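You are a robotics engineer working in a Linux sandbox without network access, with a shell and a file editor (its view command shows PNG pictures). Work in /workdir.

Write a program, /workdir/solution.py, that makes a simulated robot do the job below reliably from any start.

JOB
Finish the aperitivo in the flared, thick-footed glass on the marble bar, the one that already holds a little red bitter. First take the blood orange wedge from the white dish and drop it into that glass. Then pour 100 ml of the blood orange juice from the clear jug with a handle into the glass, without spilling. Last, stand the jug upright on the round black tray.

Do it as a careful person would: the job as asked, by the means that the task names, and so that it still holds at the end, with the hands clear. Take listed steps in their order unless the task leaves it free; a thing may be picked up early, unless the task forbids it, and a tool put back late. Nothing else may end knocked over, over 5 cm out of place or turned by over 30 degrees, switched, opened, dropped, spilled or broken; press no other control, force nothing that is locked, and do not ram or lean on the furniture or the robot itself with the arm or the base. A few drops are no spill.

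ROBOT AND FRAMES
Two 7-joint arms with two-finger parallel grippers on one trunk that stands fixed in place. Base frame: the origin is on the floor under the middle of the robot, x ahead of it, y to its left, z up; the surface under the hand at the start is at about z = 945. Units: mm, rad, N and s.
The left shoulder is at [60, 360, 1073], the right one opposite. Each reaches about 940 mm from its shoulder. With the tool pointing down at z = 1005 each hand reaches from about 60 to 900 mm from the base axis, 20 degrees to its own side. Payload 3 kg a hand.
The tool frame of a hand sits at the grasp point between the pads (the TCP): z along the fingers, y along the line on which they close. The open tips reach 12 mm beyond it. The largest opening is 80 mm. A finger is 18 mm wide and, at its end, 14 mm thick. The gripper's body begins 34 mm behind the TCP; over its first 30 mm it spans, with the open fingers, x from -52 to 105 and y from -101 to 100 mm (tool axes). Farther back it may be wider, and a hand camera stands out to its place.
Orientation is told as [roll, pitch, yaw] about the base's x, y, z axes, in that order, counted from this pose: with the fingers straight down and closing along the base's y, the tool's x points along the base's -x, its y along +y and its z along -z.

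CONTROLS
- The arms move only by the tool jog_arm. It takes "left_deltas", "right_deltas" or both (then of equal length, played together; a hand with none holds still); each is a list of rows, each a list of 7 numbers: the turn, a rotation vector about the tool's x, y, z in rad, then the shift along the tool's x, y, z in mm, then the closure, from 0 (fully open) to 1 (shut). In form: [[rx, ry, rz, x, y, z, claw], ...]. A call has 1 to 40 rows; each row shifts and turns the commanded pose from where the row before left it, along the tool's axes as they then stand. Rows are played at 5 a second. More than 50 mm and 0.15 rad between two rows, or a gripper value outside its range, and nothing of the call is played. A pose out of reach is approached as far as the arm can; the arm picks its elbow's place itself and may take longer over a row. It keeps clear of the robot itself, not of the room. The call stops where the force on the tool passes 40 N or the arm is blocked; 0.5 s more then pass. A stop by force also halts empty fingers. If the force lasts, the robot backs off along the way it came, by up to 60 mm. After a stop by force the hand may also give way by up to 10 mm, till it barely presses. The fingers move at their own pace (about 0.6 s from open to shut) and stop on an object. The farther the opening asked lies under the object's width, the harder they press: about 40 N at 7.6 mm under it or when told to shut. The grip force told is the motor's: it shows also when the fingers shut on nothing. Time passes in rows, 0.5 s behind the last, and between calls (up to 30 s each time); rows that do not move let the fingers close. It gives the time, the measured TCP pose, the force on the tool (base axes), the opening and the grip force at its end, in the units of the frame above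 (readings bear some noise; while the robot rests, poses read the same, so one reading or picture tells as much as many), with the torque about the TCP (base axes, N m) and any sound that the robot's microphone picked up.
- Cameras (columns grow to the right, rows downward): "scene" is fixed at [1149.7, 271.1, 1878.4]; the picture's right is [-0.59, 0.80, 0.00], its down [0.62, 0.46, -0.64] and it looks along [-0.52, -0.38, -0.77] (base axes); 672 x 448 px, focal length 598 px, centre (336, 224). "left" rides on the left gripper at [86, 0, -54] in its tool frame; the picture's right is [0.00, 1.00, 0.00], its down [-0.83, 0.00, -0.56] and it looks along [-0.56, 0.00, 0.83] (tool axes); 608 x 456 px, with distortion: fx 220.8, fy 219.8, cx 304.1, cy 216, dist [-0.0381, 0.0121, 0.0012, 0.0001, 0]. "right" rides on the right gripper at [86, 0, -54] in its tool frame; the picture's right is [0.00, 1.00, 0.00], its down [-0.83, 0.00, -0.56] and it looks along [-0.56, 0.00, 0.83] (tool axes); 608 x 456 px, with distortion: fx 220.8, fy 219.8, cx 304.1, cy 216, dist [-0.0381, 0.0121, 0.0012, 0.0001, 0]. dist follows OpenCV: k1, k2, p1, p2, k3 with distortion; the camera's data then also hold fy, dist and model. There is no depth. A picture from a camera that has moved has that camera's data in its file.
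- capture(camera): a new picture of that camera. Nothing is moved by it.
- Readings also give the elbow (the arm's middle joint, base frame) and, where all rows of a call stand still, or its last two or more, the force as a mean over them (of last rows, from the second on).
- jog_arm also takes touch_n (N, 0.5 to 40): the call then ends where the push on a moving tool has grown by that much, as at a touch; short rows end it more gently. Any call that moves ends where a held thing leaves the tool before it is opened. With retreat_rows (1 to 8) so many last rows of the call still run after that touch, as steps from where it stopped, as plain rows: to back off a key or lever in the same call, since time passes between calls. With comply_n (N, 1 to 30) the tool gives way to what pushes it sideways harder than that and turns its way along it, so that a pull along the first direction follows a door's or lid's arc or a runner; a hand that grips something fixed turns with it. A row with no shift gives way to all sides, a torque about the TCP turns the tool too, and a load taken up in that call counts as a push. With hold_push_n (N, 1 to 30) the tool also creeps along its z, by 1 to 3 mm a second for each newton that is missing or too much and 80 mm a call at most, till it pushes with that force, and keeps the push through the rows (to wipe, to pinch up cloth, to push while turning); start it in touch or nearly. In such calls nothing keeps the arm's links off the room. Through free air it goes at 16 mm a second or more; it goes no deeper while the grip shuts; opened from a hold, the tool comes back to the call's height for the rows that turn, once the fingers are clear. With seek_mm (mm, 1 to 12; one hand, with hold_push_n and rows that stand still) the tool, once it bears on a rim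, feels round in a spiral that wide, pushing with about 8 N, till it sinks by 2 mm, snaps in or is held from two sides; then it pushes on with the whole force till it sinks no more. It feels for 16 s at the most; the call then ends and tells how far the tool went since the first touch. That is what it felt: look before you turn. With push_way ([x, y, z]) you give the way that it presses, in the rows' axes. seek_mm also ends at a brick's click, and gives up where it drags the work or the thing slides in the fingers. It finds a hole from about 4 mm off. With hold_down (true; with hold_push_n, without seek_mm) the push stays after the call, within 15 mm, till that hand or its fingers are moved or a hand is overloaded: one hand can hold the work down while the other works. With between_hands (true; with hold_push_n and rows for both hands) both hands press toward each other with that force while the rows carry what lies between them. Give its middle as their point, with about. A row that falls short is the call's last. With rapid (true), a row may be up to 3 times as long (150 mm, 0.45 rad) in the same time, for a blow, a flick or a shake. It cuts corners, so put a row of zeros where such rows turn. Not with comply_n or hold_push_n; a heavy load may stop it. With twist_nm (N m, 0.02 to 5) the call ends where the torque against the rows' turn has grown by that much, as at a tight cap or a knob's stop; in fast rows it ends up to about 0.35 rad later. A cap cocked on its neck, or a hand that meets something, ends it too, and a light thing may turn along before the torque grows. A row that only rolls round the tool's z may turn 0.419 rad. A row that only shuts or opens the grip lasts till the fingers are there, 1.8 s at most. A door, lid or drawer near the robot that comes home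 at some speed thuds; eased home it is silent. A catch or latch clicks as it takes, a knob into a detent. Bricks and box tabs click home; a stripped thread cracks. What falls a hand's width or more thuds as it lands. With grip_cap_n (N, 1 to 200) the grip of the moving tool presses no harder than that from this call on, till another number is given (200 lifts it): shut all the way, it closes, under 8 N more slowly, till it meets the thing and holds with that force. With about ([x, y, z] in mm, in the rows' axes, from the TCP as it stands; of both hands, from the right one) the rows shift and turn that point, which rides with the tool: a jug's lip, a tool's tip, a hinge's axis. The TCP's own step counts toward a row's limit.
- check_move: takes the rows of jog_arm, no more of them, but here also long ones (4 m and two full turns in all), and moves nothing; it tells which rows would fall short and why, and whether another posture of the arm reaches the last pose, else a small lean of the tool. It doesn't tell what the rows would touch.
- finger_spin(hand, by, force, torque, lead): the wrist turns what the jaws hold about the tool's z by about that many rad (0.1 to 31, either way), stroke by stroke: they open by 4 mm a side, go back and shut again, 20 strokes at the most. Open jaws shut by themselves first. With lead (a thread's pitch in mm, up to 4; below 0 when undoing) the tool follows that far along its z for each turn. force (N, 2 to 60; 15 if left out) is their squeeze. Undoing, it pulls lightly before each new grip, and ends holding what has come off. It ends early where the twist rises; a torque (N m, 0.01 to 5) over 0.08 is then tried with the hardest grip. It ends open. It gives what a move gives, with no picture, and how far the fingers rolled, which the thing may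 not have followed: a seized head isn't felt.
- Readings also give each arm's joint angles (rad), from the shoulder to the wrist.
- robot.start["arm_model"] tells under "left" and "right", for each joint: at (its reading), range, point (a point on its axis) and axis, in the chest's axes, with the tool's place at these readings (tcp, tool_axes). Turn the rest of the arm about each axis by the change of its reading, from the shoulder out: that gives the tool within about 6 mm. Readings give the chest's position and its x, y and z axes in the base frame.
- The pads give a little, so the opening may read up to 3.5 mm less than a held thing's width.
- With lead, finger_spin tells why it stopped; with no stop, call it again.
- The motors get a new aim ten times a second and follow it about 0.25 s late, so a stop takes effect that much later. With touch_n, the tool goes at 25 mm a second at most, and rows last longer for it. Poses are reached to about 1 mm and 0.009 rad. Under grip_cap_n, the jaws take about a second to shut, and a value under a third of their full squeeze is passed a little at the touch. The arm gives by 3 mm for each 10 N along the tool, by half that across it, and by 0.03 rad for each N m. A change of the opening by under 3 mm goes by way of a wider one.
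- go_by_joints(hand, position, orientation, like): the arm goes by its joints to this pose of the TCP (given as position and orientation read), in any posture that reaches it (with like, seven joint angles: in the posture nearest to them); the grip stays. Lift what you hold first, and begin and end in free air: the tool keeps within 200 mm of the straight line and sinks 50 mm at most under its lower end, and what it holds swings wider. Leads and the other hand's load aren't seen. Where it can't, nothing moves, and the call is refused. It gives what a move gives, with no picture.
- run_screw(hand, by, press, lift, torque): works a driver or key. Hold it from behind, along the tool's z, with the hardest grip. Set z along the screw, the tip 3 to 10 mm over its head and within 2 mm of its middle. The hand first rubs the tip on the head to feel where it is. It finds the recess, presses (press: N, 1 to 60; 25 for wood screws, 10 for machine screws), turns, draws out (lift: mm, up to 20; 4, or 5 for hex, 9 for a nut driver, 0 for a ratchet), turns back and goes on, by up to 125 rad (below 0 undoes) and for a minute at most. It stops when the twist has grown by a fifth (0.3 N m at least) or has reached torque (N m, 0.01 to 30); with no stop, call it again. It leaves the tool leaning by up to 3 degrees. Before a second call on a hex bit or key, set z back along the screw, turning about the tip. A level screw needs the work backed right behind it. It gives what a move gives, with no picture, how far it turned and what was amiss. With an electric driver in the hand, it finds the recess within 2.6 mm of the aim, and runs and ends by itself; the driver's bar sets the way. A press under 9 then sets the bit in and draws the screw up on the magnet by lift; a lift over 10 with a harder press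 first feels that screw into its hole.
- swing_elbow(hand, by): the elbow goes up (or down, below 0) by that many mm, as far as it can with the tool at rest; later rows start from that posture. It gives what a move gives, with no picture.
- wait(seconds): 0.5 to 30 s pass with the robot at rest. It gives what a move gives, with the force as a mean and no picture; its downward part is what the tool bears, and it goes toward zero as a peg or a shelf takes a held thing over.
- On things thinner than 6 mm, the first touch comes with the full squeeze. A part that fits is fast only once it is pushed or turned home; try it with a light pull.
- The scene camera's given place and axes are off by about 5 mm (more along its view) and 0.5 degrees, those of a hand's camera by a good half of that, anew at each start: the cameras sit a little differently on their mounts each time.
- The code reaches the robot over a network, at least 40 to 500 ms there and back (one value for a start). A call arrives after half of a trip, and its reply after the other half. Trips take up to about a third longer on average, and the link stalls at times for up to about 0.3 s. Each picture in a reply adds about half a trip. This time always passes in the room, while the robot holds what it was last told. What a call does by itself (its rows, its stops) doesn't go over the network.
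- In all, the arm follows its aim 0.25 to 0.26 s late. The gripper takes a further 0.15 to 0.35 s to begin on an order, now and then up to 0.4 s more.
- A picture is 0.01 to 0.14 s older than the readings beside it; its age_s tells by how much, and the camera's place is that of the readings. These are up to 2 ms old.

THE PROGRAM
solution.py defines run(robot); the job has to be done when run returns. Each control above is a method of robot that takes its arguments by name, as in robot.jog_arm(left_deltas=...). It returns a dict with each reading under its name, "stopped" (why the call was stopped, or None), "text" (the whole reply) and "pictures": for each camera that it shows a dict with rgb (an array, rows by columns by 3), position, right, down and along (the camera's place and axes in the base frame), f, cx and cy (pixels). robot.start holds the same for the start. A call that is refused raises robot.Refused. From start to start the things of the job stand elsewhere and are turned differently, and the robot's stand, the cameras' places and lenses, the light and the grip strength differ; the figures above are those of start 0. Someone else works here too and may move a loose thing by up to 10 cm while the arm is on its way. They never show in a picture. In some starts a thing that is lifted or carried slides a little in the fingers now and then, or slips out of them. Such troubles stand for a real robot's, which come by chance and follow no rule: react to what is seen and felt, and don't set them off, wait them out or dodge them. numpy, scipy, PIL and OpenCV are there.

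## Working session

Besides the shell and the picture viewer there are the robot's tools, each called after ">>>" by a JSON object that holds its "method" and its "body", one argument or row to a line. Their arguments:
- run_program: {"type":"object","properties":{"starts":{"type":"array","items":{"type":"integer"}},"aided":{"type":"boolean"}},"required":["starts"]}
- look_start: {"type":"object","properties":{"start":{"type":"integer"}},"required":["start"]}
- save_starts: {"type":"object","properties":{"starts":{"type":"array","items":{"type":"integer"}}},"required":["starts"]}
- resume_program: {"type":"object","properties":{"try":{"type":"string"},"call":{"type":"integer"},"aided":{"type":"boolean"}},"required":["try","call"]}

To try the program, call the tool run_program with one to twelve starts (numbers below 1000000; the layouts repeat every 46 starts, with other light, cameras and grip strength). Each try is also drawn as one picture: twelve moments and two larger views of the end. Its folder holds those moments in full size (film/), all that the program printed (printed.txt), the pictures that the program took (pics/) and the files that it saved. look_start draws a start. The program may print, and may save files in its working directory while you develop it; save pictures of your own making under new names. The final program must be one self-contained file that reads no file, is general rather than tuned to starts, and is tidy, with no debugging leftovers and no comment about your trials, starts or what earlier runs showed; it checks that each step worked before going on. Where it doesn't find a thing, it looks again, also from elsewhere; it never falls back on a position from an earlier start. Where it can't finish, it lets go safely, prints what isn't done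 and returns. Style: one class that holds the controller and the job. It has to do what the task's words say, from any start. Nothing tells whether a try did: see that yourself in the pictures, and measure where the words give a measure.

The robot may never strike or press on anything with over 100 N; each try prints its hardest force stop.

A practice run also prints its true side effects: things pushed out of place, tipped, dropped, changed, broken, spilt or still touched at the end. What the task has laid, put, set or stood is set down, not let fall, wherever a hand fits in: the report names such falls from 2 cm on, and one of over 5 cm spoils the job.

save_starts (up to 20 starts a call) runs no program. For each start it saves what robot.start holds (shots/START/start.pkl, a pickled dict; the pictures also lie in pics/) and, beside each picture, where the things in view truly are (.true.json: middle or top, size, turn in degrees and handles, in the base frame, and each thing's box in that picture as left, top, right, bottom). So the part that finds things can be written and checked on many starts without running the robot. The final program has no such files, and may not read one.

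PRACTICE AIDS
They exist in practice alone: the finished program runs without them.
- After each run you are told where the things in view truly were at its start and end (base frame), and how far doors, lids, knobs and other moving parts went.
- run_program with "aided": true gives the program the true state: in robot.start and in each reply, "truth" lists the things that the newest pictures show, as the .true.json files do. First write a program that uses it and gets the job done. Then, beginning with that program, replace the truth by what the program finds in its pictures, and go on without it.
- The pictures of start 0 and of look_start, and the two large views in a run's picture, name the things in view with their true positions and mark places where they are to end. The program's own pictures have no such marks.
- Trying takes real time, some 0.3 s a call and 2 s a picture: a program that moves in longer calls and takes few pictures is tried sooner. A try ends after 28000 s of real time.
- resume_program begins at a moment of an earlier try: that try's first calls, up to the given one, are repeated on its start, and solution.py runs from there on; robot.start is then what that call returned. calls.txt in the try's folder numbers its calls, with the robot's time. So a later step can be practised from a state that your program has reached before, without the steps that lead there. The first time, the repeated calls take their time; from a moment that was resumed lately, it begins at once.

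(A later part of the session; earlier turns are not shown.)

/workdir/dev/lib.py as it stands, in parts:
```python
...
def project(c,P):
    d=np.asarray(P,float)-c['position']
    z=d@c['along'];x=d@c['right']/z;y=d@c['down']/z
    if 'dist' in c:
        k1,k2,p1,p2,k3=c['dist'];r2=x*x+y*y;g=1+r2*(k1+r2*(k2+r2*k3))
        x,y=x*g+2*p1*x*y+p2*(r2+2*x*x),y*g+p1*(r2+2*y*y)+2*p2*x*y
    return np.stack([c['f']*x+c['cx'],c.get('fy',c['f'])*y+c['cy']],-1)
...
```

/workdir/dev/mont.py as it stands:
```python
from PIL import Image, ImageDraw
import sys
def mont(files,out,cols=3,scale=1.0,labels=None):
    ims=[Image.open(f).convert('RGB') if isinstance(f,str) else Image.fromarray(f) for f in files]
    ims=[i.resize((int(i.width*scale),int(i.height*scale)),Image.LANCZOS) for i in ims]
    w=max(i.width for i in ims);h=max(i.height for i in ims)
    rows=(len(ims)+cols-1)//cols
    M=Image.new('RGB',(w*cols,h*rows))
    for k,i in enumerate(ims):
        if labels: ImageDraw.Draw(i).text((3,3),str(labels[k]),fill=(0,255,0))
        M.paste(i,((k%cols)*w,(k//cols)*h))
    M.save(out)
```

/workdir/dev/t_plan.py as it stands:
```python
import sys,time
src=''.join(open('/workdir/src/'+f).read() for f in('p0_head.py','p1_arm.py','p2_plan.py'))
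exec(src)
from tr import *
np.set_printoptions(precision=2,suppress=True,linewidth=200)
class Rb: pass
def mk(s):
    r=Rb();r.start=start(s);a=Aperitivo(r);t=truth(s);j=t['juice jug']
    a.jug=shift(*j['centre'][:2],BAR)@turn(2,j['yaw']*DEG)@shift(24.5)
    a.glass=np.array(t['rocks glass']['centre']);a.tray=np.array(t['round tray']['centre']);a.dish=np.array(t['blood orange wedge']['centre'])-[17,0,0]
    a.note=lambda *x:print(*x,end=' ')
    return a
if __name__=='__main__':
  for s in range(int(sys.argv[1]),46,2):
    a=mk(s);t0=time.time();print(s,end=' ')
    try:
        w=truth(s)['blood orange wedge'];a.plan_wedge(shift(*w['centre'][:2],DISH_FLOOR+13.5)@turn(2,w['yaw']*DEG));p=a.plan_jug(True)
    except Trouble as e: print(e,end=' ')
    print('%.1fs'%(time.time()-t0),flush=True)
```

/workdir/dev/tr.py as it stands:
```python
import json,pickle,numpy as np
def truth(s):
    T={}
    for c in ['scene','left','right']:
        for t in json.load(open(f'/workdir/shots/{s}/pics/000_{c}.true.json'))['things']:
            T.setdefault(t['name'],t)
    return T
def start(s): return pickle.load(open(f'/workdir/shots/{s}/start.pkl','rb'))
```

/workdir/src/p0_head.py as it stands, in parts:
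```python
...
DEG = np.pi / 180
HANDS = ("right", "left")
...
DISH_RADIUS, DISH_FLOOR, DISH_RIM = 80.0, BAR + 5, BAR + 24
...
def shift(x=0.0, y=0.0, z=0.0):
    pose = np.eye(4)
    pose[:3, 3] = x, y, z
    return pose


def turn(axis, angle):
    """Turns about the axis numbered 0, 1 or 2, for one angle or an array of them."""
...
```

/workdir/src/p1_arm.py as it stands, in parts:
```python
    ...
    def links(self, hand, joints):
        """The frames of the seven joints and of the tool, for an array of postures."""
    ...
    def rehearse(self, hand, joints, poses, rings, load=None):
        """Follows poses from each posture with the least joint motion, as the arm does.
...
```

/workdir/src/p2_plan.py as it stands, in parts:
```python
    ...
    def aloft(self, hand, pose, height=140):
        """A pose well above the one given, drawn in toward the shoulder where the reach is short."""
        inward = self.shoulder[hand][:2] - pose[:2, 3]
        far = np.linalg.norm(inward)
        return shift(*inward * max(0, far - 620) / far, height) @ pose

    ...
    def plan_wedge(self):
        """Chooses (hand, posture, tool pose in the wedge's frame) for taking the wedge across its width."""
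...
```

>>> {"method": "run_program", "body": {
  "starts": [0,1,2,3,4,5,6,7,8,9,10,11],
  "aided": true
}}

```text
start 0: the program ran to its end; ended at 196 s after 77 calls; force stops 0; side effects: none; picture: runs/019_start0/film.png
truly, at the start (base frame, mm): blood orange wedge middle [688.0, 210.0, 966.0], turned -90.0 degrees; rocks glass middle [888.0, 21.0, 1014.0], turned -118.0 degrees; juice jug middle [596.0, -103.0, 1020.0], turned 6.0 degrees; round tray middle [603.0, -436.0, 957.0], turned 163.0 degrees
truly, at the end (base frame, mm): rocks glass middle [888.0, 21.0, 1014.0], turned -118.0 degrees; juice jug middle [613.0, -438.0, 1024.0], turned -8.0 degrees; round tray middle [603.0, -436.0, 957.0], turned 163.0 degrees
5 wedge plan 0.45 left
18 gripped None 28.8
23 lifted 28.8
29 carried 28.8
31 carried 28.8
33 carried 28.8
37   wd2 wedge [882.0, 7.0, 1008.0] 96.0 103 in tool [-102.34   15.85   74.  ]
53 plan 0.52 ('right', 1) None
72 hooked None 12.3
72   hk off [ 0 -1  0] tilt -0.9 yaw 0 12.3
76 weight 8.48 [-0.06, 0.42, -0.01] 12.3
76   up off [-1 -1 -1] tilt 1.5 yaw 0 12.3
80 pour 69.7 [0.52]
89 spectator [-52.2 124.7 179.5]
89   glass off [-1  0 -1] tilt 2.1 yaw -1 12.3
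89   carry off [-1  0 -1] tilt 2.1 yaw -1 12.3
92   glass off [-1  0  0] tilt 1.3 yaw -1 12.3
113 full 8.42
140 dash 0.58 10 top 62.88 run 0.51 total 0.51 brim 56.0 56.49
140   poured off [ 0 -1  0] tilt 0.9 yaw -1 12.3
166 dash 0.49 8 top 65.97 run 0.54 total 1.05 brim 59.58 59.22
166   poured off [ 0 -1 -1] tilt 1.0 yaw -1 12.2
172   tray off [-1 -1 -1] tilt 1.1 yaw 0 12.2
172   tray off [-1 -1 -1] tilt 1.1 yaw 0 12.2
172 landing 0.56
181   tray off [-1 -1  0] tilt 1.7 yaw 0 12.3
181   tray off [ 0 -1 -1] tilt 1.7 yaw 0 12.3
187 landed stopped in row 9 (right hand): the force on the tool changed by as much as was asked; the commanded pose now lies on the row's line, as far along as the tool got 5.4 5.35
193 JUG [ 620.37 -100.44  945.  ] [ 637.26 -441.41  949.  ] -8.0

start 1: the program ran to its end; ended at 211 s after 77 calls; force stops 0; side effects: none; picture: runs/019_start1/film.png
truly, at the start (base frame, mm): blood orange wedge middle [627.0, 265.0, 966.0], turned -90.0 degrees; rocks glass middle [888.0, 21.0, 1014.0], turned -118.0 degrees; juice jug middle [473.0, 82.0, 1020.0], turned 58.0 degrees; round tray middle [563.0, -376.0, 957.0], turned 93.0 degrees; garnish dish middle [610.0, 265.0, 957.0], turned -90.0 degrees; jigger middle [530.0, 465.0, 986.0], turned -90.0 degrees
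truly, at the end (base frame, mm): rocks glass middle [888.0, 21.0, 1014.0], turned -118.0 degrees; juice jug middle [574.0, -376.0, 1024.0], turned -8.0 degrees; round tray middle [563.0, -376.0, 957.0], turned 93.0 degrees
4 wedge plan 0.45 left
20 gripped None 29.1
24 lifted 29.1
31 carried 29.1
33 carried 29.1
35 carried 29.1
40   wd2 wedge [881.0, 7.0, 1009.0] 104.0 97 in tool [-101.26   15.45   72.24]
58 plan 0.38 ('right', -1) None
77 hooked None 12.4
77   hk off [ 0 -1  0] tilt -0.5 yaw 0 12.4
82 weight 8.36 [-0.37, 0.24, -0.03] 12.4
82   up off [-2  0 -2] tilt 2.1 yaw 0 12.4
86 pour -5.29 [0.38]
95 spectator [-52.4 123.2 179.6]
95   glass off [-1  0  0] tilt 0.8 yaw -4 11.9
95   carry off [-1  0  0] tilt 0.8 yaw -4 11.9
99   glass off [-1  1  0] tilt 0.2 yaw -6 11.9
120 full 8.43
147 dash 0.58 10 top 62.88 run 0.48 total 0.48 brim 56.0 56.7
147   poured off [-1  1  0] tilt -0.3 yaw -6 11.9
175 dash 0.52 9 top 66.15 run 0.54 total 1.02 brim 59.61 59.47
175   poured off [-1  1  0] tilt -0.3 yaw -5 11.9
182   tray off [-1  0  0] tilt -0.1 yaw -5 11.9
182   tray off [0 0 0] tilt -0.1 yaw -5 11.9
182 landing 0.48
192   tray off [-2 -1  0] tilt 1.6 yaw -6 11.9
192   tray off [-1 -1  0] tilt 1.6 yaw -6 11.9
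199 landed stopped in row 8 (right hand): the force on the tool changed by as much as was asked; the commanded pose now lies on the row's line, as far along as the tool got 4.6 6.17
205 JUG [485.98 102.78 945.  ] [ 598.26 -379.41  949.  ] -8.0

start 2: the program ran to its end; ended at 224 s after 97 calls; force stops 0; side effects: none; picture: runs/019_start2/film.png
truly, at the start (base frame, mm): blood orange wedge middle [677.0, 346.0, 966.0], turned -90.0 degrees; rocks glass middle [938.0, 71.0, 1014.0], turned -118.0 degrees; juice jug middle [606.0, 79.0, 1020.0], turned 50.0 degrees; round tray middle [553.0, -372.0, 957.0], turned -110.0 degrees; garnish dish middle [660.0, 346.0, 957.0], turned -90.0 degrees; jigger middle [580.0, 546.0, 986.0], turned -90.0 degrees
truly, at the end (base frame, mm): rocks glass middle [938.0, 71.0, 1014.0], turned -118.0 degrees; juice jug middle [573.0, -375.0, 1024.0], turned -86.0 degrees; round tray middle [553.0, -372.0, 957.0], turned -110.0 degrees
4 wedge plan 0.25 left
18 gripped None 29.5
22 lifted 29.5
28 carried 29.5
30 carried 29.5
31 carried 29.5
36   wd2 wedge [933.0, 57.0, 1007.0] 93.0 106 in tool [-101.46   11.5    75.42]
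51 plan 0.39 ('left', 1) (np.float64(0.5125412010310477), 'right')
64 pinched 2.9
68 raised 8.48
74 down stopped in row 5 (right hand): the force on the tool changed by as much as was asked; the commanded pose now lies on the row's line, as far along as the tool got 6.17
82 plan 0.42 ('left', -1) None
98 hooked None 12.3
98   hk off [ 0 -1  0] tilt -0.4 yaw 1 12.3
102 weight 8.37 [0.12, 0.41, -0.03] 12.3
102   up off [-2  0 -2] tilt 2.9 yaw 0 12.3
105 pour -63.22 [0.44]
114 spectator [-132.9 -200.5  281.6]
114   glass off [-2  0 -1] tilt 1.6 yaw 0 12.2
114   carry off [-2 -1 -1] tilt 1.6 yaw 0 12.2
117   glass off [-1  0  1] tilt 1.0 yaw 0 12.3
138 full 8.4
164 dash 0.58 10 top 62.88 run 0.49 total 0.49 brim 56.0 56.63
164   poured off [-1  0  0] tilt 0.5 yaw 0 12.3
191 dash 0.51 9 top 66.06 run 0.53 total 1.02 brim 59.6 59.46
191   poured off [-1  0  0] tilt 0.8 yaw 0 12.3
196   tray off [-2  0  0] tilt 1.7 yaw 0 12.3
196   tray off [-2  0  0] tilt 1.7 yaw 0 12.3
196 landing 0.34
210   tray off [-2  0 -2] tilt 2.5 yaw 0 12.4
210   tray off [-3  0 -2] tilt 2.5 yaw 0 12.4
215 landed stopped in row 9 (left hand): the force on the tool changed by as much as was asked; the commanded pose now lies on the row's line, as far along as the tool got 5.0 5.11
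220 JUG [622.43  99.84 945.  ] [ 574.71 -399.44  949.  ] -86.0

start 3: the program ran to its end; ended at 245 s after 97 calls; force stops 0; side effects: none; picture: runs/019_start3/film.png
truly, at the start (base frame, mm): blood orange wedge middle [626.0, 84.0, 966.0], turned -90.0 degrees; rocks glass middle [888.0, -29.0, 1014.0], turned -118.0 degrees; juice jug middle [780.0, -202.0, 1020.0], turned 88.0 degrees; round tray middle [542.0, -528.0, 957.0], turned -120.0 degrees; jigger middle [530.0, 284.0, 986.0], turned -90.0 degrees
truly, at the end (base frame, mm): rocks glass middle [888.0, -29.0, 1014.0], turned -118.0 degrees; juice jug middle [552.0, -532.0, 1024.0], turned -20.0 degrees; round tray middle [542.0, -528.0, 957.0], turned -120.0 degrees
5 wedge plan 0.44 left
21 gripped None 29.0
25 lifted 29.0
32 carried 29.0
34 carried 29.0
36 carried 29.0
41   wd2 wedge [882.0, -44.0, 1010.0] 112.0 95 in tool [-100.6    14.85   72.97]
59 plan 0.5 ('right', 1) (np.float64(0.7147143830251643), 'right')
75 pinched 5.2
78 raised 8.74
86 down stopped in row 5 (right hand): the force on the tool changed by as much as was asked; the commanded pose now lies on the row's line, as far along as the tool got 6.18
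90 JUG [ 780.86 -177.51  945.  ] [ 712.43 -174.12  945.  ] 29.0
93 plan 0.55 ('right', -1) None
112 hooked None 12.2
112   hk off [1 0 0] tilt -0.5 yaw 0 12.2
117 weight 8.49 [-0.23, 0.38, 0.03] 12.2
117   up off [-2  0 -1] tilt 2.2 yaw 0 12.2
121 pour -8.2 [0.55]
129 spectator [-45.6 126.9 179.7]
129   glass off [-1  0 -1] tilt 1.6 yaw 0 12.1
129   carry off [-1  0 -1] tilt 1.6 yaw 0 12.1
133   glass off [-1 -1 -1] tilt 1.4 yaw 0 12.1
154 full 8.42
182 dash 0.58 10 top 62.88 run 0.54 total 0.54 brim 56.0 56.28
182   poured off [-1  0 -1] tilt 0.7 yaw -1 12.1
209 dash 0.46 8 top 65.71 run 0.46 total 1.0 brim 59.55 59.55
209   poured off [-1  0 -1] tilt 0.7 yaw -1 12.2
216   tray off [0 0 0] tilt 1.6 yaw -1 12.3
216   tray off [0 0 0] tilt 1.6 yaw -1 12.3
216 landing 0.57
228   tray off [-2 -1 -1] tilt 2.5 yaw -1 12.3
228   tray off [-1  0 -1] tilt 1.5 yaw -1 12.3
235 landed stopped in row 9 (right hand): the force on the tool changed by as much as was asked; the commanded pose now lies on the row's line, as far along as the tool got 5.8 4.94
241 JUG [ 712.43 -174.12  945.  ] [ 575.02 -540.38  949.  ] -20.0

start 4: the program ran to its end; ended at 231 s after 96 calls; force stops 0; side effects: none; picture: runs/019_start4/film.png
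truly, at the start (base frame, mm): blood orange wedge middle [488.0, 260.0, 966.0], turned -90.0 degrees; rocks glass middle [888.0, 71.0, 1014.0], turned -118.0 degrees; juice jug middle [713.0, 74.0, 1020.0], turned -90.0 degrees; round tray middle [621.0, -300.0, 957.0], turned 14.0 degrees; garnish dish middle [472.0, 260.0, 957.0], turned -90.0 degrees; jigger middle [392.0, 460.0, 986.0], turned -90.0 degrees
truly, at the end (base frame, mm): rocks glass middle [888.0, 71.0, 1014.0], turned -118.0 degrees; juice jug middle [618.0, -322.0, 1024.0], turned -18.0 degrees; round tray middle [621.0, -300.0, 957.0], turned 15.0 degrees; jigger middle [392.0, 460.0, 986.0], turned -90.0 degrees
4 wedge plan 0.49 left
18 gripped None 29.3
22 lifted 29.3
28 carried 24.4
31 carried 24.4
32 carried 24.4
37   wd2 wedge [881.0, 56.0, 1011.0] 119.0 89 in tool [-86.96  15.45  86.46]
52 plan 0.58 ('left', 1) (np.float64(0.8505939900049266), 'left')
73 pinched 3.2
76 raised 8.37
82 down None 1.36
91 plan 0.63 ('left', 1) None
108 hooked None 12.2
108   hk off [0 0 0] tilt -0.5 yaw 0 12.2
113 weight 8.61 [0.28, 0.31, 0.03] 12.2
113   up off [-1  0 -2] tilt 2.2 yaw 0 12.2
116 pour 10.75 [0.62]
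124 spectator [ -40.2 -128.9  178.8]
124   glass off [-1  1 -1] tilt 1.8 yaw 0 12.1
124   carry off [-1  1 -1] tilt 1.8 yaw 0 12.1
128   glass off [-2  0 -1] tilt 1.6 yaw 0 12.1
148 full 8.43
175 dash 0.58 10 top 62.88 run 0.57 total 0.57 brim 56.0 56.07
175   poured off [-1  0 -1] tilt 0.9 yaw 0 11.8
202 dash 0.43 7 top 65.54 run 0.43 total 1.0 brim 59.52 59.52
202   poured off [-1  1 -1] tilt 0.9 yaw 0 11.8
208   tray off [-1  0 -1] tilt 1.0 yaw 3 11.7
208   tray off [-1  0 -1] tilt 1.0 yaw 3 11.7
208 landing 0.69
217   tray off [-1 -3  0] tilt 3.3 yaw 5 11.7
217   tray off [-1 -4  0] tilt 3.3 yaw 5 11.7
223 landed stopped in row 8 (left hand): the force on the tool changed by as much as was asked; the commanded pose now lies on the row's line, as far along as the tool got 6.3 6.51
228 JUG [713.62  46.98 945.  ] [ 641.3  -329.57  949.  ] -18.0

start 5: the program ran to its end; ended at 190 s after 77 calls; force stops 0; side effects: none; picture: runs/019_start5/film.png
truly, at the start (base frame, mm): blood orange wedge middle [627.0, 327.0, 966.0], turned -90.0 degrees; rocks glass middle [888.0, 21.0, 1014.0], turned -118.0 degrees; juice jug middle [631.0, 124.0, 1020.0], turned 106.0 degrees; round tray middle [551.0, -206.0, 957.0], turned 153.0 degrees; garnish dish middle [610.0, 327.0, 957.0], turned -90.0 degrees
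truly, at the end (base frame, mm): rocks glass middle [888.0, 21.0, 1014.0], turned -118.0 degrees; juice jug middle [565.0, -254.0, 1024.0], turned 72.0 degrees; round tray middle [551.0, -206.0, 957.0], turned 153.0 degrees
4 wedge plan 0.45 left
19 gripped None 29.0
22 lifted 29.0
27 carried 29.0
30 carried 29.0
31 carried 29.0
35   wd2 wedge [889.0, 5.0, 1011.0] 149.0 89 in tool [-99.63  16.05  72.99]
49 plan 0.36 ('left', 1) None
67 hooked None 12.5
67   hk off [-1  2  0] tilt -0.3 yaw 0 12.5
71 weight 8.43 [-0.4, -0.12, 0.0] 12.5
71   up off [-2  2 -1] tilt 2.3 yaw 1 12.5
74 pour 52.73 [0.37]
83 spectator [ -83.5 -226.6  282.2]
83   glass off [-2  2 -1] tilt 2.1 yaw 1 12.4
83   carry off [-2  2 -1] tilt 2.1 yaw 1 12.4
86   glass off [-1  2  0] tilt 1.2 yaw 0 11.9
106 full 8.39
133 dash 0.58 10 top 62.88 run 0.45 total 0.45 brim 56.0 56.92
133   poured off [0 2 1] tilt -0.1 yaw 1 11.9
160 dash 0.55 10 top 66.34 run 0.64 total 1.09 brim 59.64 59.02
160   poured off [-1  2  0] tilt 0.8 yaw 1 11.9
166   tray off [-2  2 -2] tilt 1.1 yaw 1 11.9
166   tray off [-2  1  0] tilt 1.1 yaw 1 11.9
166 landing 0.33
173   tray off [-2  3 -1] tilt 1.5 yaw 1 12.6
173   tray off [-3  1 -2] tilt 1.5 yaw 1 12.6
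179 landed stopped in row 9 (left hand): the force on the tool changed by as much as was asked; the commanded pose now lies on the row's line, as far along as the tool got 5.3 5.23
184 JUG [624.25 147.55 945.  ] [ 572.57 -230.7   949.  ] 72.0

start 6: the program ran to its end; ended at 163 s after 74 calls; force stops 0; side effects: none; picture: runs/019_start6/film.png
truly, at the start (base frame, mm): blood orange wedge middle [668.0, 210.0, 966.0], turned -90.0 degrees; rocks glass middle [888.0, 21.0, 1014.0], turned -118.0 degrees; juice jug middle [661.0, -79.0, 1020.0], turned -105.0 degrees; round tray middle [477.0, -423.0, 957.0], turned -130.0 degrees; garnish dish middle [652.0, 210.0, 957.0], turned -90.0 degrees; jigger middle [572.0, 410.0, 986.0], turned -90.0 degrees
truly, at the end (base frame, mm): rocks glass middle [888.0, 21.0, 1014.0], turned -118.0 degrees; juice jug middle [528.0, -409.0, 1024.0], turned -129.0 degrees; round tray middle [477.0, -423.0, 957.0], turned -130.0 degrees
4 wedge plan 0.45 left
16 gripped None 28.2
20 lifted 28.2
26 carried 28.0
28 carried 28.0
29 carried 28.0
33   wd2 wedge [881.0, 6.0, 1011.0] 124.0 86 in tool [-100.24   13.49   74.5 ]
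48 plan 0.45 ('right', -1) None
66 hooked None 12.7
66   hk off [1 0 0] tilt -0.6 yaw 0 12.7
70 weight 7.85 [0.35, -0.07, -0.02] 12.4
70   up off [-1  0 -1] tilt 3.4 yaw 0 12.4
73 pour -50.28 [0.46]
81 spectator [-93.4 223.2 282.6]
81   glass off [ 1  1 -3] tilt 5.8 yaw -4 12.9
81   carry off [ 0  0 -4] tilt 5.8 yaw -4 12.9
84   glass off [ 0  0 -3] tilt 5.3 yaw -5 12.9
105 full 8.41
131 dash 0.58 10 top 62.88 run 1.12 total 1.12 brim 56.0 52.46
131   poured off [ 3  1 -2] tilt 2.9 yaw -9 12.9
137   tray off [ 1  2 -3] tilt 4.6 yaw -7 12.8
137   tray off [ 1  2 -3] tilt 4.6 yaw -7 12.8
137 landing 0.33
149   tray off [-1  1 -3] tilt 7.9 yaw -7 12.9
149   tray off [-1  1 -4] tilt 7.9 yaw -7 12.9
154 landed stopped in row 5 (right hand): the force on the tool changed by as much as was asked; the commanded pose now lies on the row's line, as far along as the tool got 13.2 6.59
159 JUG [ 654.66 -102.67  945.  ] [ 512.58 -428.04  949.  ] -129.0

start 7: the program ran to its end; ended at 11 s after 7 calls; force stops 0; side effects: none; picture: runs/019_start7/film.png
truly, at the start (base frame, mm): blood orange wedge middle [577.0, 220.0, 966.0], turned -90.0 degrees; rocks glass middle [838.0, -29.0, 1014.0], turned -118.0 degrees; juice jug middle [679.0, 0.0, 1020.0], turned -141.0 degrees; round tray middle [497.0, -434.0, 957.0], turned -89.0 degrees; garnish dish middle [560.0, 220.0, 957.0], turned -90.0 degrees; jigger middle [480.0, 420.0, 986.0], turned -90.0 degrees
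truly, at the end (base frame, mm): blood orange wedge middle [577.0, 220.0, 966.0], turned -90.0 degrees; rocks glass middle [838.0, -29.0, 1014.0], turned -118.0 degrees; juice jug middle [679.0, 0.0, 1020.0], turned -141.0 degrees; round tray middle [497.0, -434.0, 957.0], turned -89.0 degrees; garnish dish middle [560.0, 220.0, 957.0], turned -90.0 degrees; jigger middle [480.0, 420.0, 986.0], turned -90.0 degrees; bar mat middle [842.0, 12.0, 951.0], turned -90.0 degrees
3 wedge plan 0.5 left
TROUBLE stopped in row 3 (left hand): the arm was blocked (upper arm on something outside); the commanded pose is now the measured one

start 8: the program ran to its end; ended at 220 s after 97 calls; force stops 0; side effects: none; picture: runs/019_start8/film.png
truly, at the start (base frame, mm): blood orange wedge middle [474.0, 210.0, 966.0], turned -90.0 degrees; rocks glass middle [888.0, 21.0, 1014.0], turned -118.0 degrees; juice jug middle [664.0, -20.0, 1020.0], turned 78.0 degrees; round tray middle [483.0, -294.0, 957.0], turned 0.0 degrees; garnish dish middle [457.0, 210.0, 957.0], turned -90.0 degrees
truly, at the end (base frame, mm): rocks glass middle [888.0, 21.0, 1014.0], turned -118.0 degrees; juice jug middle [495.0, -305.0, 1024.0], turned 37.0 degrees; round tray middle [483.0, -294.0, 957.0], turned 0.0 degrees; jigger middle [377.0, 410.0, 986.0], turned -90.0 degrees
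5 wedge plan 0.41 left
19 gripped None 28.4
23 lifted 25.6
29 carried 25.3
31 carried 25.3
32 carried 25.3
36   wd2 wedge [889.0, 4.0, 1011.0] 147.0 89 in tool [-82.64  17.79  92.82]
50 plan 0.37 ('right', 1) (np.float64(0.6659115874474704), 'right')
66 pinched 5.0
69 raised 8.26
74 down stopped in row 5 (right hand): the force on the tool changed by as much as was asked; the commanded pose now lies on the row's line, as far along as the tool got 6.5
79 JUG [669.09   3.96 945.  ] [669.07   8.49 945.  ] 49.0
81 plan 0.5 ('right', -1) None
99 hooked None 13.1
99   hk off [ 1 -1  0] tilt -0.7 yaw 0 13.1
104 weight 7.21 [-0.18, 0.13, 0.0] 12.5
104   up off [-1 -1 -2] tilt 3.5 yaw 0 12.5
107 pour -20.29 [0.52]
115 spectator [-52.2 124.3 178.5]
115   glass off [-1 -1 -2] tilt 2.9 yaw 0 12.6
115   carry off [-1 -1 -2] tilt 2.9 yaw 0 12.6
118   glass off [-1 -2 -2] tilt 2.5 yaw 1 12.5
139 full 8.45
165 dash 0.58 10 top 62.88 run 0.89 total 0.89 brim 56.0 53.93
165   poured off [ 0 -2 -1] tilt 2.6 yaw 1 12.5
190 dash 0.11 1 top 63.57 run 0.01 total 0.9 brim 59.33 62.05
190   poured off [-1 -2 -1] tilt 2.5 yaw 0 12.5
196   tray off [ 0 -1 -2] tilt 2.7 yaw 0 12.5
196   tray off [ 0 -1 -2] tilt 2.7 yaw 0 12.5
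196 landing 0.31
207   tray off [-1  0 -1] tilt 2.3 yaw -2 12.0
207   tray off [-1  0 -1] tilt 2.3 yaw -2 12.0
212 landed stopped in row 8 (right hand): the force on the tool changed by as much as was asked; the commanded pose now lies on the row's line, as far along as the tool got 6.4 5.94
217 JUG [669.07   8.49 945.  ] [ 514.57 -290.26  949.  ] 37.0

start 9: the program ran to its end; ended at 249 s after 96 calls; force stops 0; side effects: none; picture: runs/019_start9/film.png
truly, at the start (base frame, mm): blood orange wedge middle [626.0, 445.0, 966.0], turned -90.0 degrees; rocks glass middle [888.0, 71.0, 1014.0], turned -118.0 degrees; juice jug middle [555.0, 242.0, 1020.0], turned 120.0 degrees; round tray middle [607.0, -109.0, 957.0], turned 92.0 degrees
truly, at the end (base frame, mm): rocks glass middle [888.0, 71.0, 1014.0], turned -118.0 degrees; juice jug middle [613.0, -116.0, 1024.0], turned -42.0 degrees; round tray middle [607.0, -109.0, 957.0], turned 92.0 degrees
4 wedge plan 0.45 left
20 gripped None 29.7
24 lifted 29.6
30 carried 28.9
33 carried 28.9
34 carried 28.9
39   wd2 wedge [884.0, 56.0, 1010.0] 128.0 92 in tool [-97.19  15.71  72.98]
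55 plan 0.59 ('left', -1) (np.float64(0.7090457521675595), 'left')
80 pinched 4.2
84 raised 8.46
93 down stopped in row 5 (left hand): the force on the tool changed by as much as was asked; the commanded pose now lies on the row's line, as far along as the tool got 8.14
97 JUG [542.75 263.22 945.  ] [547.13 265.25 945.  ] 10.0
100 plan 0.65 ('left', -1) None
120 hooked None 12.6
120   hk off [0 0 0] tilt -0.7 yaw 0 12.6
124 weight 8.4 [-0.1, 0.4, -0.01] 12.5
124   up off [-2  0 -2] tilt 2.5 yaw 0 12.5
128 pour -64.24 [0.43]
138 spectator [ -40.  -128.5  179.2]
138   glass off [-1 -1 -2] tilt 3.1 yaw 0 12.5
138   carry off [-1 -1 -2] tilt 3.1 yaw 0 12.5
142   glass off [-1 -1 -1] tilt 1.5 yaw -1 12.5
163 full 8.46
190 dash 0.58 10 top 62.88 run 0.66 total 0.66 brim 56.0 55.45
190   poured off [ 0  0 -1] tilt 0.8 yaw -1 12.5
216 dash 0.34 5 top 64.99 run 0.26 total 0.92 brim 59.45 60.17
216   poured off [ 0  0 -1] tilt 0.9 yaw -1 12.5
223   tray off [-1 -1 -1] tilt 2.0 yaw -1 12.5
223   tray off [-1 -1 -1] tilt 2.0 yaw -1 12.5
223 landing 0.47
232   tray off [-1 -1 -2] tilt 2.7 yaw 0 12.5
232   tray off [-1  0 -1] tilt 2.7 yaw 0 12.5
239 landed stopped in row 9 (left hand): the force on the tool changed by as much as was asked; the commanded pose now lies on the row's line, as far along as the tool got 5.6 6.23
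245 JUG [547.13 265.25 945.  ] [ 631.21 -132.39  949.  ] -42.0

start 10: the program ran to its end; ended at 189 s after 77 calls; force stops 0; side effects: none; picture: runs/019_start10/film.png
truly, at the start (base frame, mm): blood orange wedge middle [486.0, 210.0, 966.0], turned -90.0 degrees; rocks glass middle [888.0, 21.0, 1014.0], turned -118.0 degrees; juice jug middle [627.0, -31.0, 1020.0], turned -22.0 degrees; round tray middle [490.0, -309.0, 957.0], turned -175.0 degrees; garnish dish middle [470.0, 210.0, 957.0], turned -90.0 degrees; jigger middle [390.0, 410.0, 986.0], turned -90.0 degrees
truly, at the end (base frame, mm): rocks glass middle [888.0, 21.0, 1014.0], turned -118.0 degrees; juice jug middle [486.0, -326.0, 1024.0], turned -26.0 degrees; round tray middle [490.0, -309.0, 957.0], turned -175.0 degrees; jigger middle [390.0, 410.0, 986.0], turned -90.0 degrees
4 wedge plan 0.45 left
17 gripped None 28.0
20 lifted 28.0
27 carried 28.0
29 carried 28.0
30 carried 28.0
34   wd2 wedge [882.0, 6.0, 1011.0] 125.0 88 in tool [-100.57   17.57   72.  ]
49 plan 0.48 ('left', 1) None
68 hooked None 12.3
68   hk off [0 0 0] tilt -0.6 yaw -1 12.3
73 weight 8.59 [0.14, 0.39, -0.03] 12.1
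73   up off [-1  1 -2] tilt 2.7 yaw 0 12.1
76 pour 7.73 [0.52]
82 spectator [ -46.5 -126.6  179. ]
82   glass off [-1  1 -1] tilt 1.9 yaw 0 12.1
82   carry off [-1  1 -1] tilt 1.9 yaw 0 12.1
85   glass off [-1  1  0] tilt 2.1 yaw -1 12.0
106 full 8.39
132 dash 0.58 10 top 62.88 run 0.54 total 0.54 brim 56.0 56.28
132   poured off [-1  1  0] tilt 1.7 yaw -1 12.0
159 dash 0.46 8 top 65.71 run 0.54 total 1.08 brim 59.55 58.96
159   poured off [ 0  1 -1] tilt 1.6 yaw 0 12.0
164   tray off [ 0  1 -1] tilt 1.7 yaw -1 12.0
164   tray off [ 0  1 -1] tilt 1.7 yaw -1 12.0
164 landing 0.3
174   tray off [-2  1 -2] tilt 2.2 yaw 0 12.1
174   tray off [-2  1 -2] tilt 2.2 yaw 0 12.1
180 landed stopped in row 10 (left hand): the force on the tool changed by as much as was asked; the commanded pose now lies on the row's line, as far along as the tool got 6.5 5.94
185 JUG [649.72 -40.18 945.  ] [ 508.02 -336.74  949.  ] -26.0

start 11: the program ran to its end; ended at 246 s after 96 calls; force stops 0; side effects: none; picture: runs/019_start11/film.png
truly, at the start (base frame, mm): blood orange wedge middle [626.0, 361.0, 966.0], turned -90.0 degrees; rocks glass middle [888.0, 71.0, 1014.0], turned -118.0 degrees; juice jug middle [702.0, 83.0, 1020.0], turned 50.0 degrees; round tray middle [498.0, -337.0, 957.0], turned -171.0 degrees
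truly, at the end (base frame, mm): rocks glass middle [888.0, 71.0, 1014.0], turned -118.0 degrees; juice jug middle [504.0, -345.0, 1024.0], turned -56.0 degrees; round tray middle [498.0, -337.0, 957.0], turned -171.0 degrees
4 wedge plan 0.55 left
20 gripped None 29.6
24 lifted 29.6
30 carried 29.1
32 carried 29.1
34 carried 29.1
39   wd2 wedge [884.0, 55.0, 1012.0] 135.0 86 in tool [-87.    17.3   86.05]
55 plan 0.43 ('left', 1) (np.float64(0.6218394085243428), 'left')
76 pinched 5.0
80 raised -0.09
87 down stopped in row 5 (left hand): the force on the tool changed by as much as was asked; the commanded pose now lies on the row's line, as far along as the tool got -0.04
93 JUG [717.75 101.77 945.  ] [720.96 105.91 945.  ] -12.0
98 plan 0.48 ('left', 1) None
119 hooked None 12.1
119   hk off [-1 -1  0] tilt -0.7 yaw 0 12.1
124 weight 8.57 [0.06, 0.38, 0.03] 12.1
124   up off [-1 -1 -1] tilt 1.3 yaw 0 12.1
127 pour 10.76 [0.65]
134 spectator [ -40.3 -128.3  179.1]
134   glass off [-1 -1 -1] tilt 1.9 yaw -1 12.1
134   carry off [-1 -1  0] tilt 1.9 yaw -1 12.1
138   glass off [ 0 -1  0] tilt 1.4 yaw -1 12.0
159 full 8.48
186 dash 0.58 10 top 62.88 run 0.58 total 0.58 brim 56.0 56.0
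186   poured off [-1 -1  0] tilt 1.0 yaw -1 12.0
213 dash 0.42 7 top 65.46 run 0.39 total 0.97 brim 59.52 59.75
213   poured off [ 0 -1  0] tilt 0.9 yaw -1 12.0
219   tray off [ 0 -1  0] tilt 1.0 yaw -1 12.0
219   tray off [ 0 -1  0] tilt 1.0 yaw -1 12.0
219 landing 0.32
229   tray off [-1 -1 -1] tilt 0.8 yaw 2 11.8
229   tray off [-1 -1  0] tilt 0.8 yaw 2 11.8
236 landed stopped in row 9 (left hand): the force on the tool changed by as much as was asked; the commanded pose now lies on the row's line, as far along as the tool got 4.3 5.13
241 JUG [720.96 105.91 945.  ] [ 517.7  -365.31  949.  ] -56.0
```

```bash
cd /workdir/dev; ls ../runs/019_start7/film ../runs/019_start11; python - <<'E'
import pickle,glob,numpy as np
from t_plan import *
from mont import mont
a=mk(7);w=truth(7)['blood orange wedge'];a.wedge=shift(*w['centre'][:2],DISH_FLOOR+13.5)@turn(2,w['yaw']*DEG)
for h in HANDS: a.state[h+'_joint angles']=[-0.3, -0.6, 0, 1.75, 0, 2.0, -0.3]
h,q,g=a.plan_wedge();print(q,a.shoulder);print(a.links(h,q[None])[0,:,:3,3])
above=shift(z=100)@a.wedge@g
j,r=a.rehearse(h,q,[a.aloft(h,above,100),above],[]);print(j);print(a.links(h,j)[0,:,:3,3])
mont([sorted(glob.glob('../runs/019_start7/film/*'))[-1],'../runs/019_start7/film.png'],'a.png',2,0.8)
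E
cat ../runs/019_start7/calls.txt
```

```text
../runs/019_start11:
c01_right_park.pkl
c02_left_park.pkl
c03_left_wedge.pkl
c04_left_wedge.pkl
c05_left_glass.pkl
c06_left_glass.pkl
c07_left_wd2.pkl
c08_right_jug.pkl
c09_left_jug.pkl
c10_left_jug.pkl
c11_left_sh.pkl
c12_left_jug.pkl
c13_left_jug.pkl
c14_left_jug.pkl
c15_left_in.pkl
c16_left_hk.pkl
c17_left_up.pkl
c18_right_glass.pkl
c19_left_carry.pkl
c20_right_glass.pkl
c21_right_poured.pkl
c22_right_poured.pkl
c23_right_tray.pkl
c24_left_tray.pkl
c25_right_tray.pkl
c26_left_tray.pkl
c27_left_jug.pkl
calls.txt
film
film.png
pics
printed.txt
solution.py

../runs/019_start7/film:
00_0s.png
01_0s.png
02_6s.png
03_6s.png
04_6s.png
05_6s.png
06_11s.png
07_11s.png
08_11s.png
09_11s.png
10_11s.png
11_11s.png
wedge plan 0.5 left [ 1.64 -0.32 -1.24  1.92 -0.31  1.34 -1.07] {'right': array([  60.1, -359.8, 1073. ]), 'left': array([  60.1,  360.2, 1073. ])}
[[  60.1   360.2  1073.  ]
 [  60.1   360.2  1073.  ]
 [  60.1   360.2  1073.  ]
 [ 143.18  426.49 1381.81]
 [ 499.6   261.88 1370.5 ]
 [ 499.6   261.88 1370.5 ]
 [ 577.    220.   1163.5 ]]
[[ 1.76 -0.24 -1.43  2.11 -0.27  1.08 -1.11]]
[[  60.1   360.2  1073.  ]
 [  60.1   360.2  1073.  ]
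 [  60.1   360.2  1073.  ]
 [ 152.53  408.26 1382.53]
 [ 498.35  259.5  1270.52]
 [ 498.35  259.5  1270.52]
 [ 577.    220.   1063.53]]
1 1.7 s go_by_joints
2 3.4 s go_by_joints
3 3.5 s capture
4 3.7 s capture
5 5.9 s jog_arm
6 9.8 s go_by_joints
7 11.0 s jog_arm
```

View /workdir/runs/019_start7/film.png

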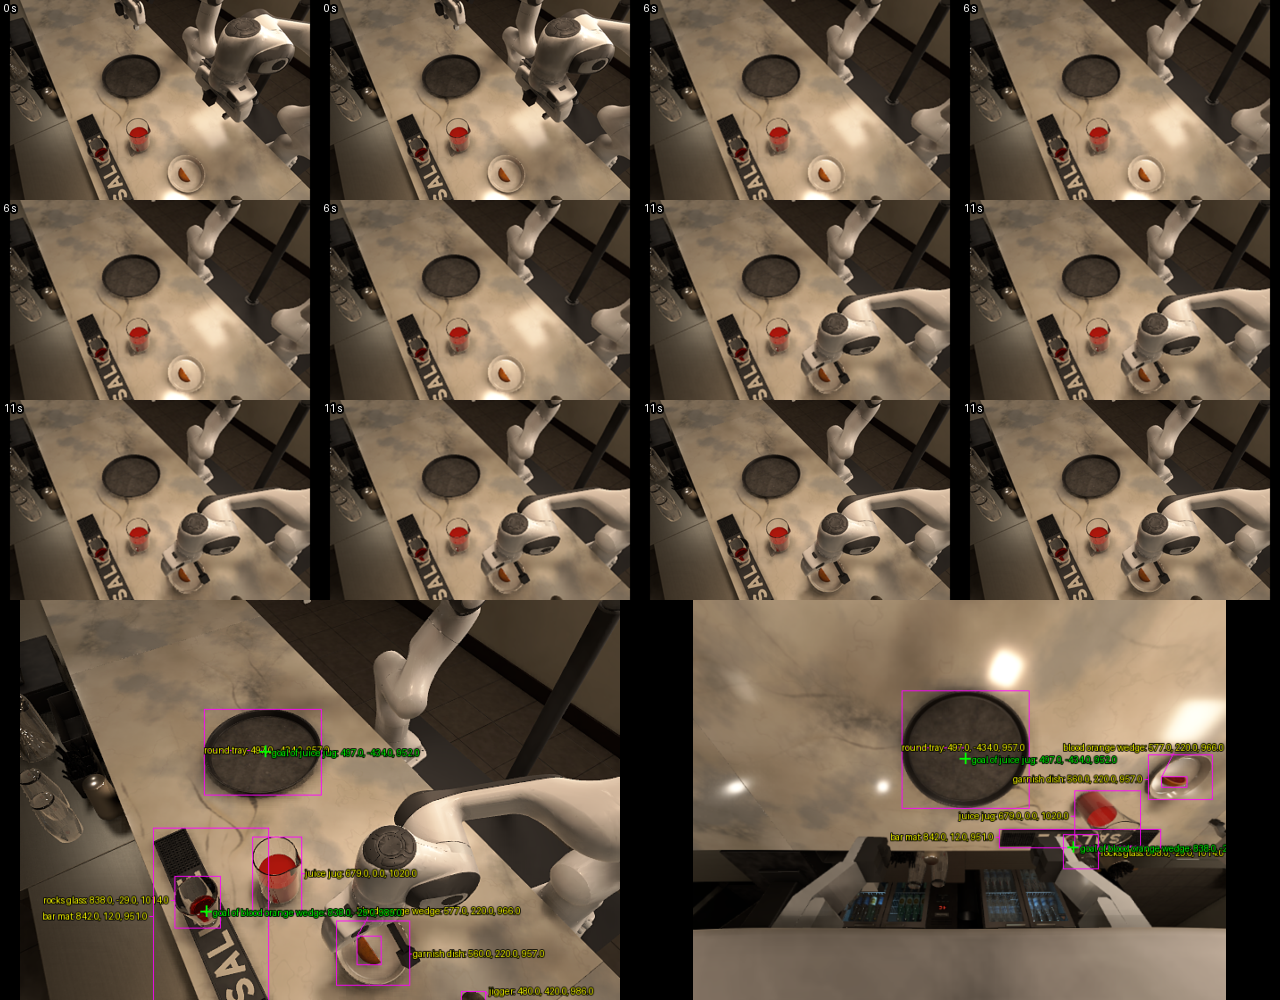

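```bash
cd /workdir/dev; cat > t6.py <<'E'
import pickle,glob,numpy as np,cv2
from lib import project
ims=[]
for s in (7,0,2,9):
    d=pickle.load(open(f'../runs/019_start{s}/c02_left_park.pkl','rb'));pic=d['pic'];im=pic['rgb'][...,::-1].copy()
    for x in (100,130,160,190,220):
        u=project(pic,np.c_[[x]*9,np.linspace(250,650,9),[945]*9])
        for p in u: cv2.circle(im,(int(p[0]),int(p[1])),1,(0,255,0),-1)
        cv2.putText(im,str(x),(int(u[-1,0])+4,int(u[-1,1])+3),0,0.4,(0,255,0))
    ims.append(cv2.resize(im[:200],None,fx=1.5,fy=1.5))
cv2.imwrite('a.png',np.vstack([np.hstack(ims[:2]),np.hstack(ims[2:])]))
for f in sorted(glob.glob('../runs/01[89]*/c*.pkl')):
    s=pickle.load(open(f,'rb'))['state']
    for h in('left','right'):
        q=s[h+'_joint angles']
        if abs(q[0])>1.0: print(f[8:],h,q[:3])
E
python t6.py
```

```text
018_start4/c03_left_wedge.pkl left [1.449, -0.726, -1.075]
018_start4/c04_left_wedge.pkl left [1.499, -0.672, -1.218]
018_start4/c05_left_wg.pkl left [1.56, -0.609, -1.328]
018_start4/c06_left_wl.pkl left [1.459, -0.719, -0.892]
019_start0/c08_right_jug.pkl right [1.607, -0.527, -1.031]
019_start1/c21_left_tray.pkl right [-2.056, 0.826, 1.749]
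019_start1/c22_right_tray.pkl right [-2.056, 0.826, 1.749]
019_start1/c23_right_jug.pkl right [-2.321, 0.836, 1.99]
019_start10/c08_right_jug.pkl right [-1.07, 0.644, 1.82]
019_start10/c09_left_jug.pkl left [1.497, 0.218, -1.349]
019_start10/c10_left_jug.pkl left [1.213, 0.543, -1.096]
019_start10/c11_left_in.pkl left [1.278, 0.539, -1.054]
019_start10/c12_left_hk.pkl left [1.258, 0.552, -1.047]
019_start10/c13_left_up.pkl left [1.283, 0.536, -1.072]
019_start10/c14_right_glass.pkl left [1.374, 0.55, -1.164]
019_start10/c15_left_carry.pkl left [1.374, 0.55, -1.164]
019_start10/c16_right_glass.pkl left [1.042, 0.75, -1.066]
019_start10/c17_right_poured.pkl left [1.033, 0.75, -1.063]
019_start10/c18_right_poured.pkl left [1.033, 0.744, -1.054]
019_start10/c19_right_tray.pkl left [1.37, 0.539, -1.157]
019_start10/c20_left_tray.pkl left [1.37, 0.539, -1.157]
019_start10/c21_right_tray.pkl left [1.642, 0.635, -0.918]
019_start10/c22_left_tray.pkl left [1.642, 0.635, -0.918]
019_start10/c23_left_jug.pkl left [1.772, 0.372, -1.065]
019_start11/c13_left_jug.pkl left [1.093, 0.222, -1.196]
019_start11/c18_right_glass.pkl left [1.281, 0.412, -1.066]
019_start11/c19_left_carry.pkl left [1.281, 0.412, -1.066]
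019_start11/c23_right_tray.pkl left [1.264, 0.4, -1.04]
019_start11/c24_left_tray.pkl left [1.264, 0.4, -1.04]
019_start11/c25_right_tray.pkl left [1.133, 0.906, -0.649]
019_start11/c26_left_tray.pkl left [1.133, 0.906, -0.649]
019_start11/c27_left_jug.pkl left [1.07, 0.812, -0.709]
019_start2/c27_left_jug.pkl left [1.028, 0.51, 0.093]
019_start6/c08_right_jug.pkl right [-1.326, 0.564, 1.925]
019_start8/c03_left_wedge.pkl left [1.342, -0.527, -0.913]
019_start8/c04_left_wedge.pkl left [1.401, -0.417, -1.04]
019_start8/c05_left_glass.pkl left [1.061, 0.438, -0.71]
019_start8/c18_left_glass.pkl right [1.164, 0.501, -0.7]
019_start8/c19_right_carry.pkl right [1.164, 0.501, -0.7]
019_start8/c23_left_tray.pkl right [1.133, 0.489, -0.66]
019_start8/c24_right_tray.pkl right [1.133, 0.489, -0.66]
019_start9/c14_left_jug.pkl left [-1.218, -0.557, 1.941]
019_start9/c15_left_in.pkl left [-1.199, -0.487, 1.848]
019_start9/c16_left_hk.pkl left [-1.21, -0.494, 1.845]
019_start9/c17_left_up.pkl left [-1.183, -0.473, 1.817]
```

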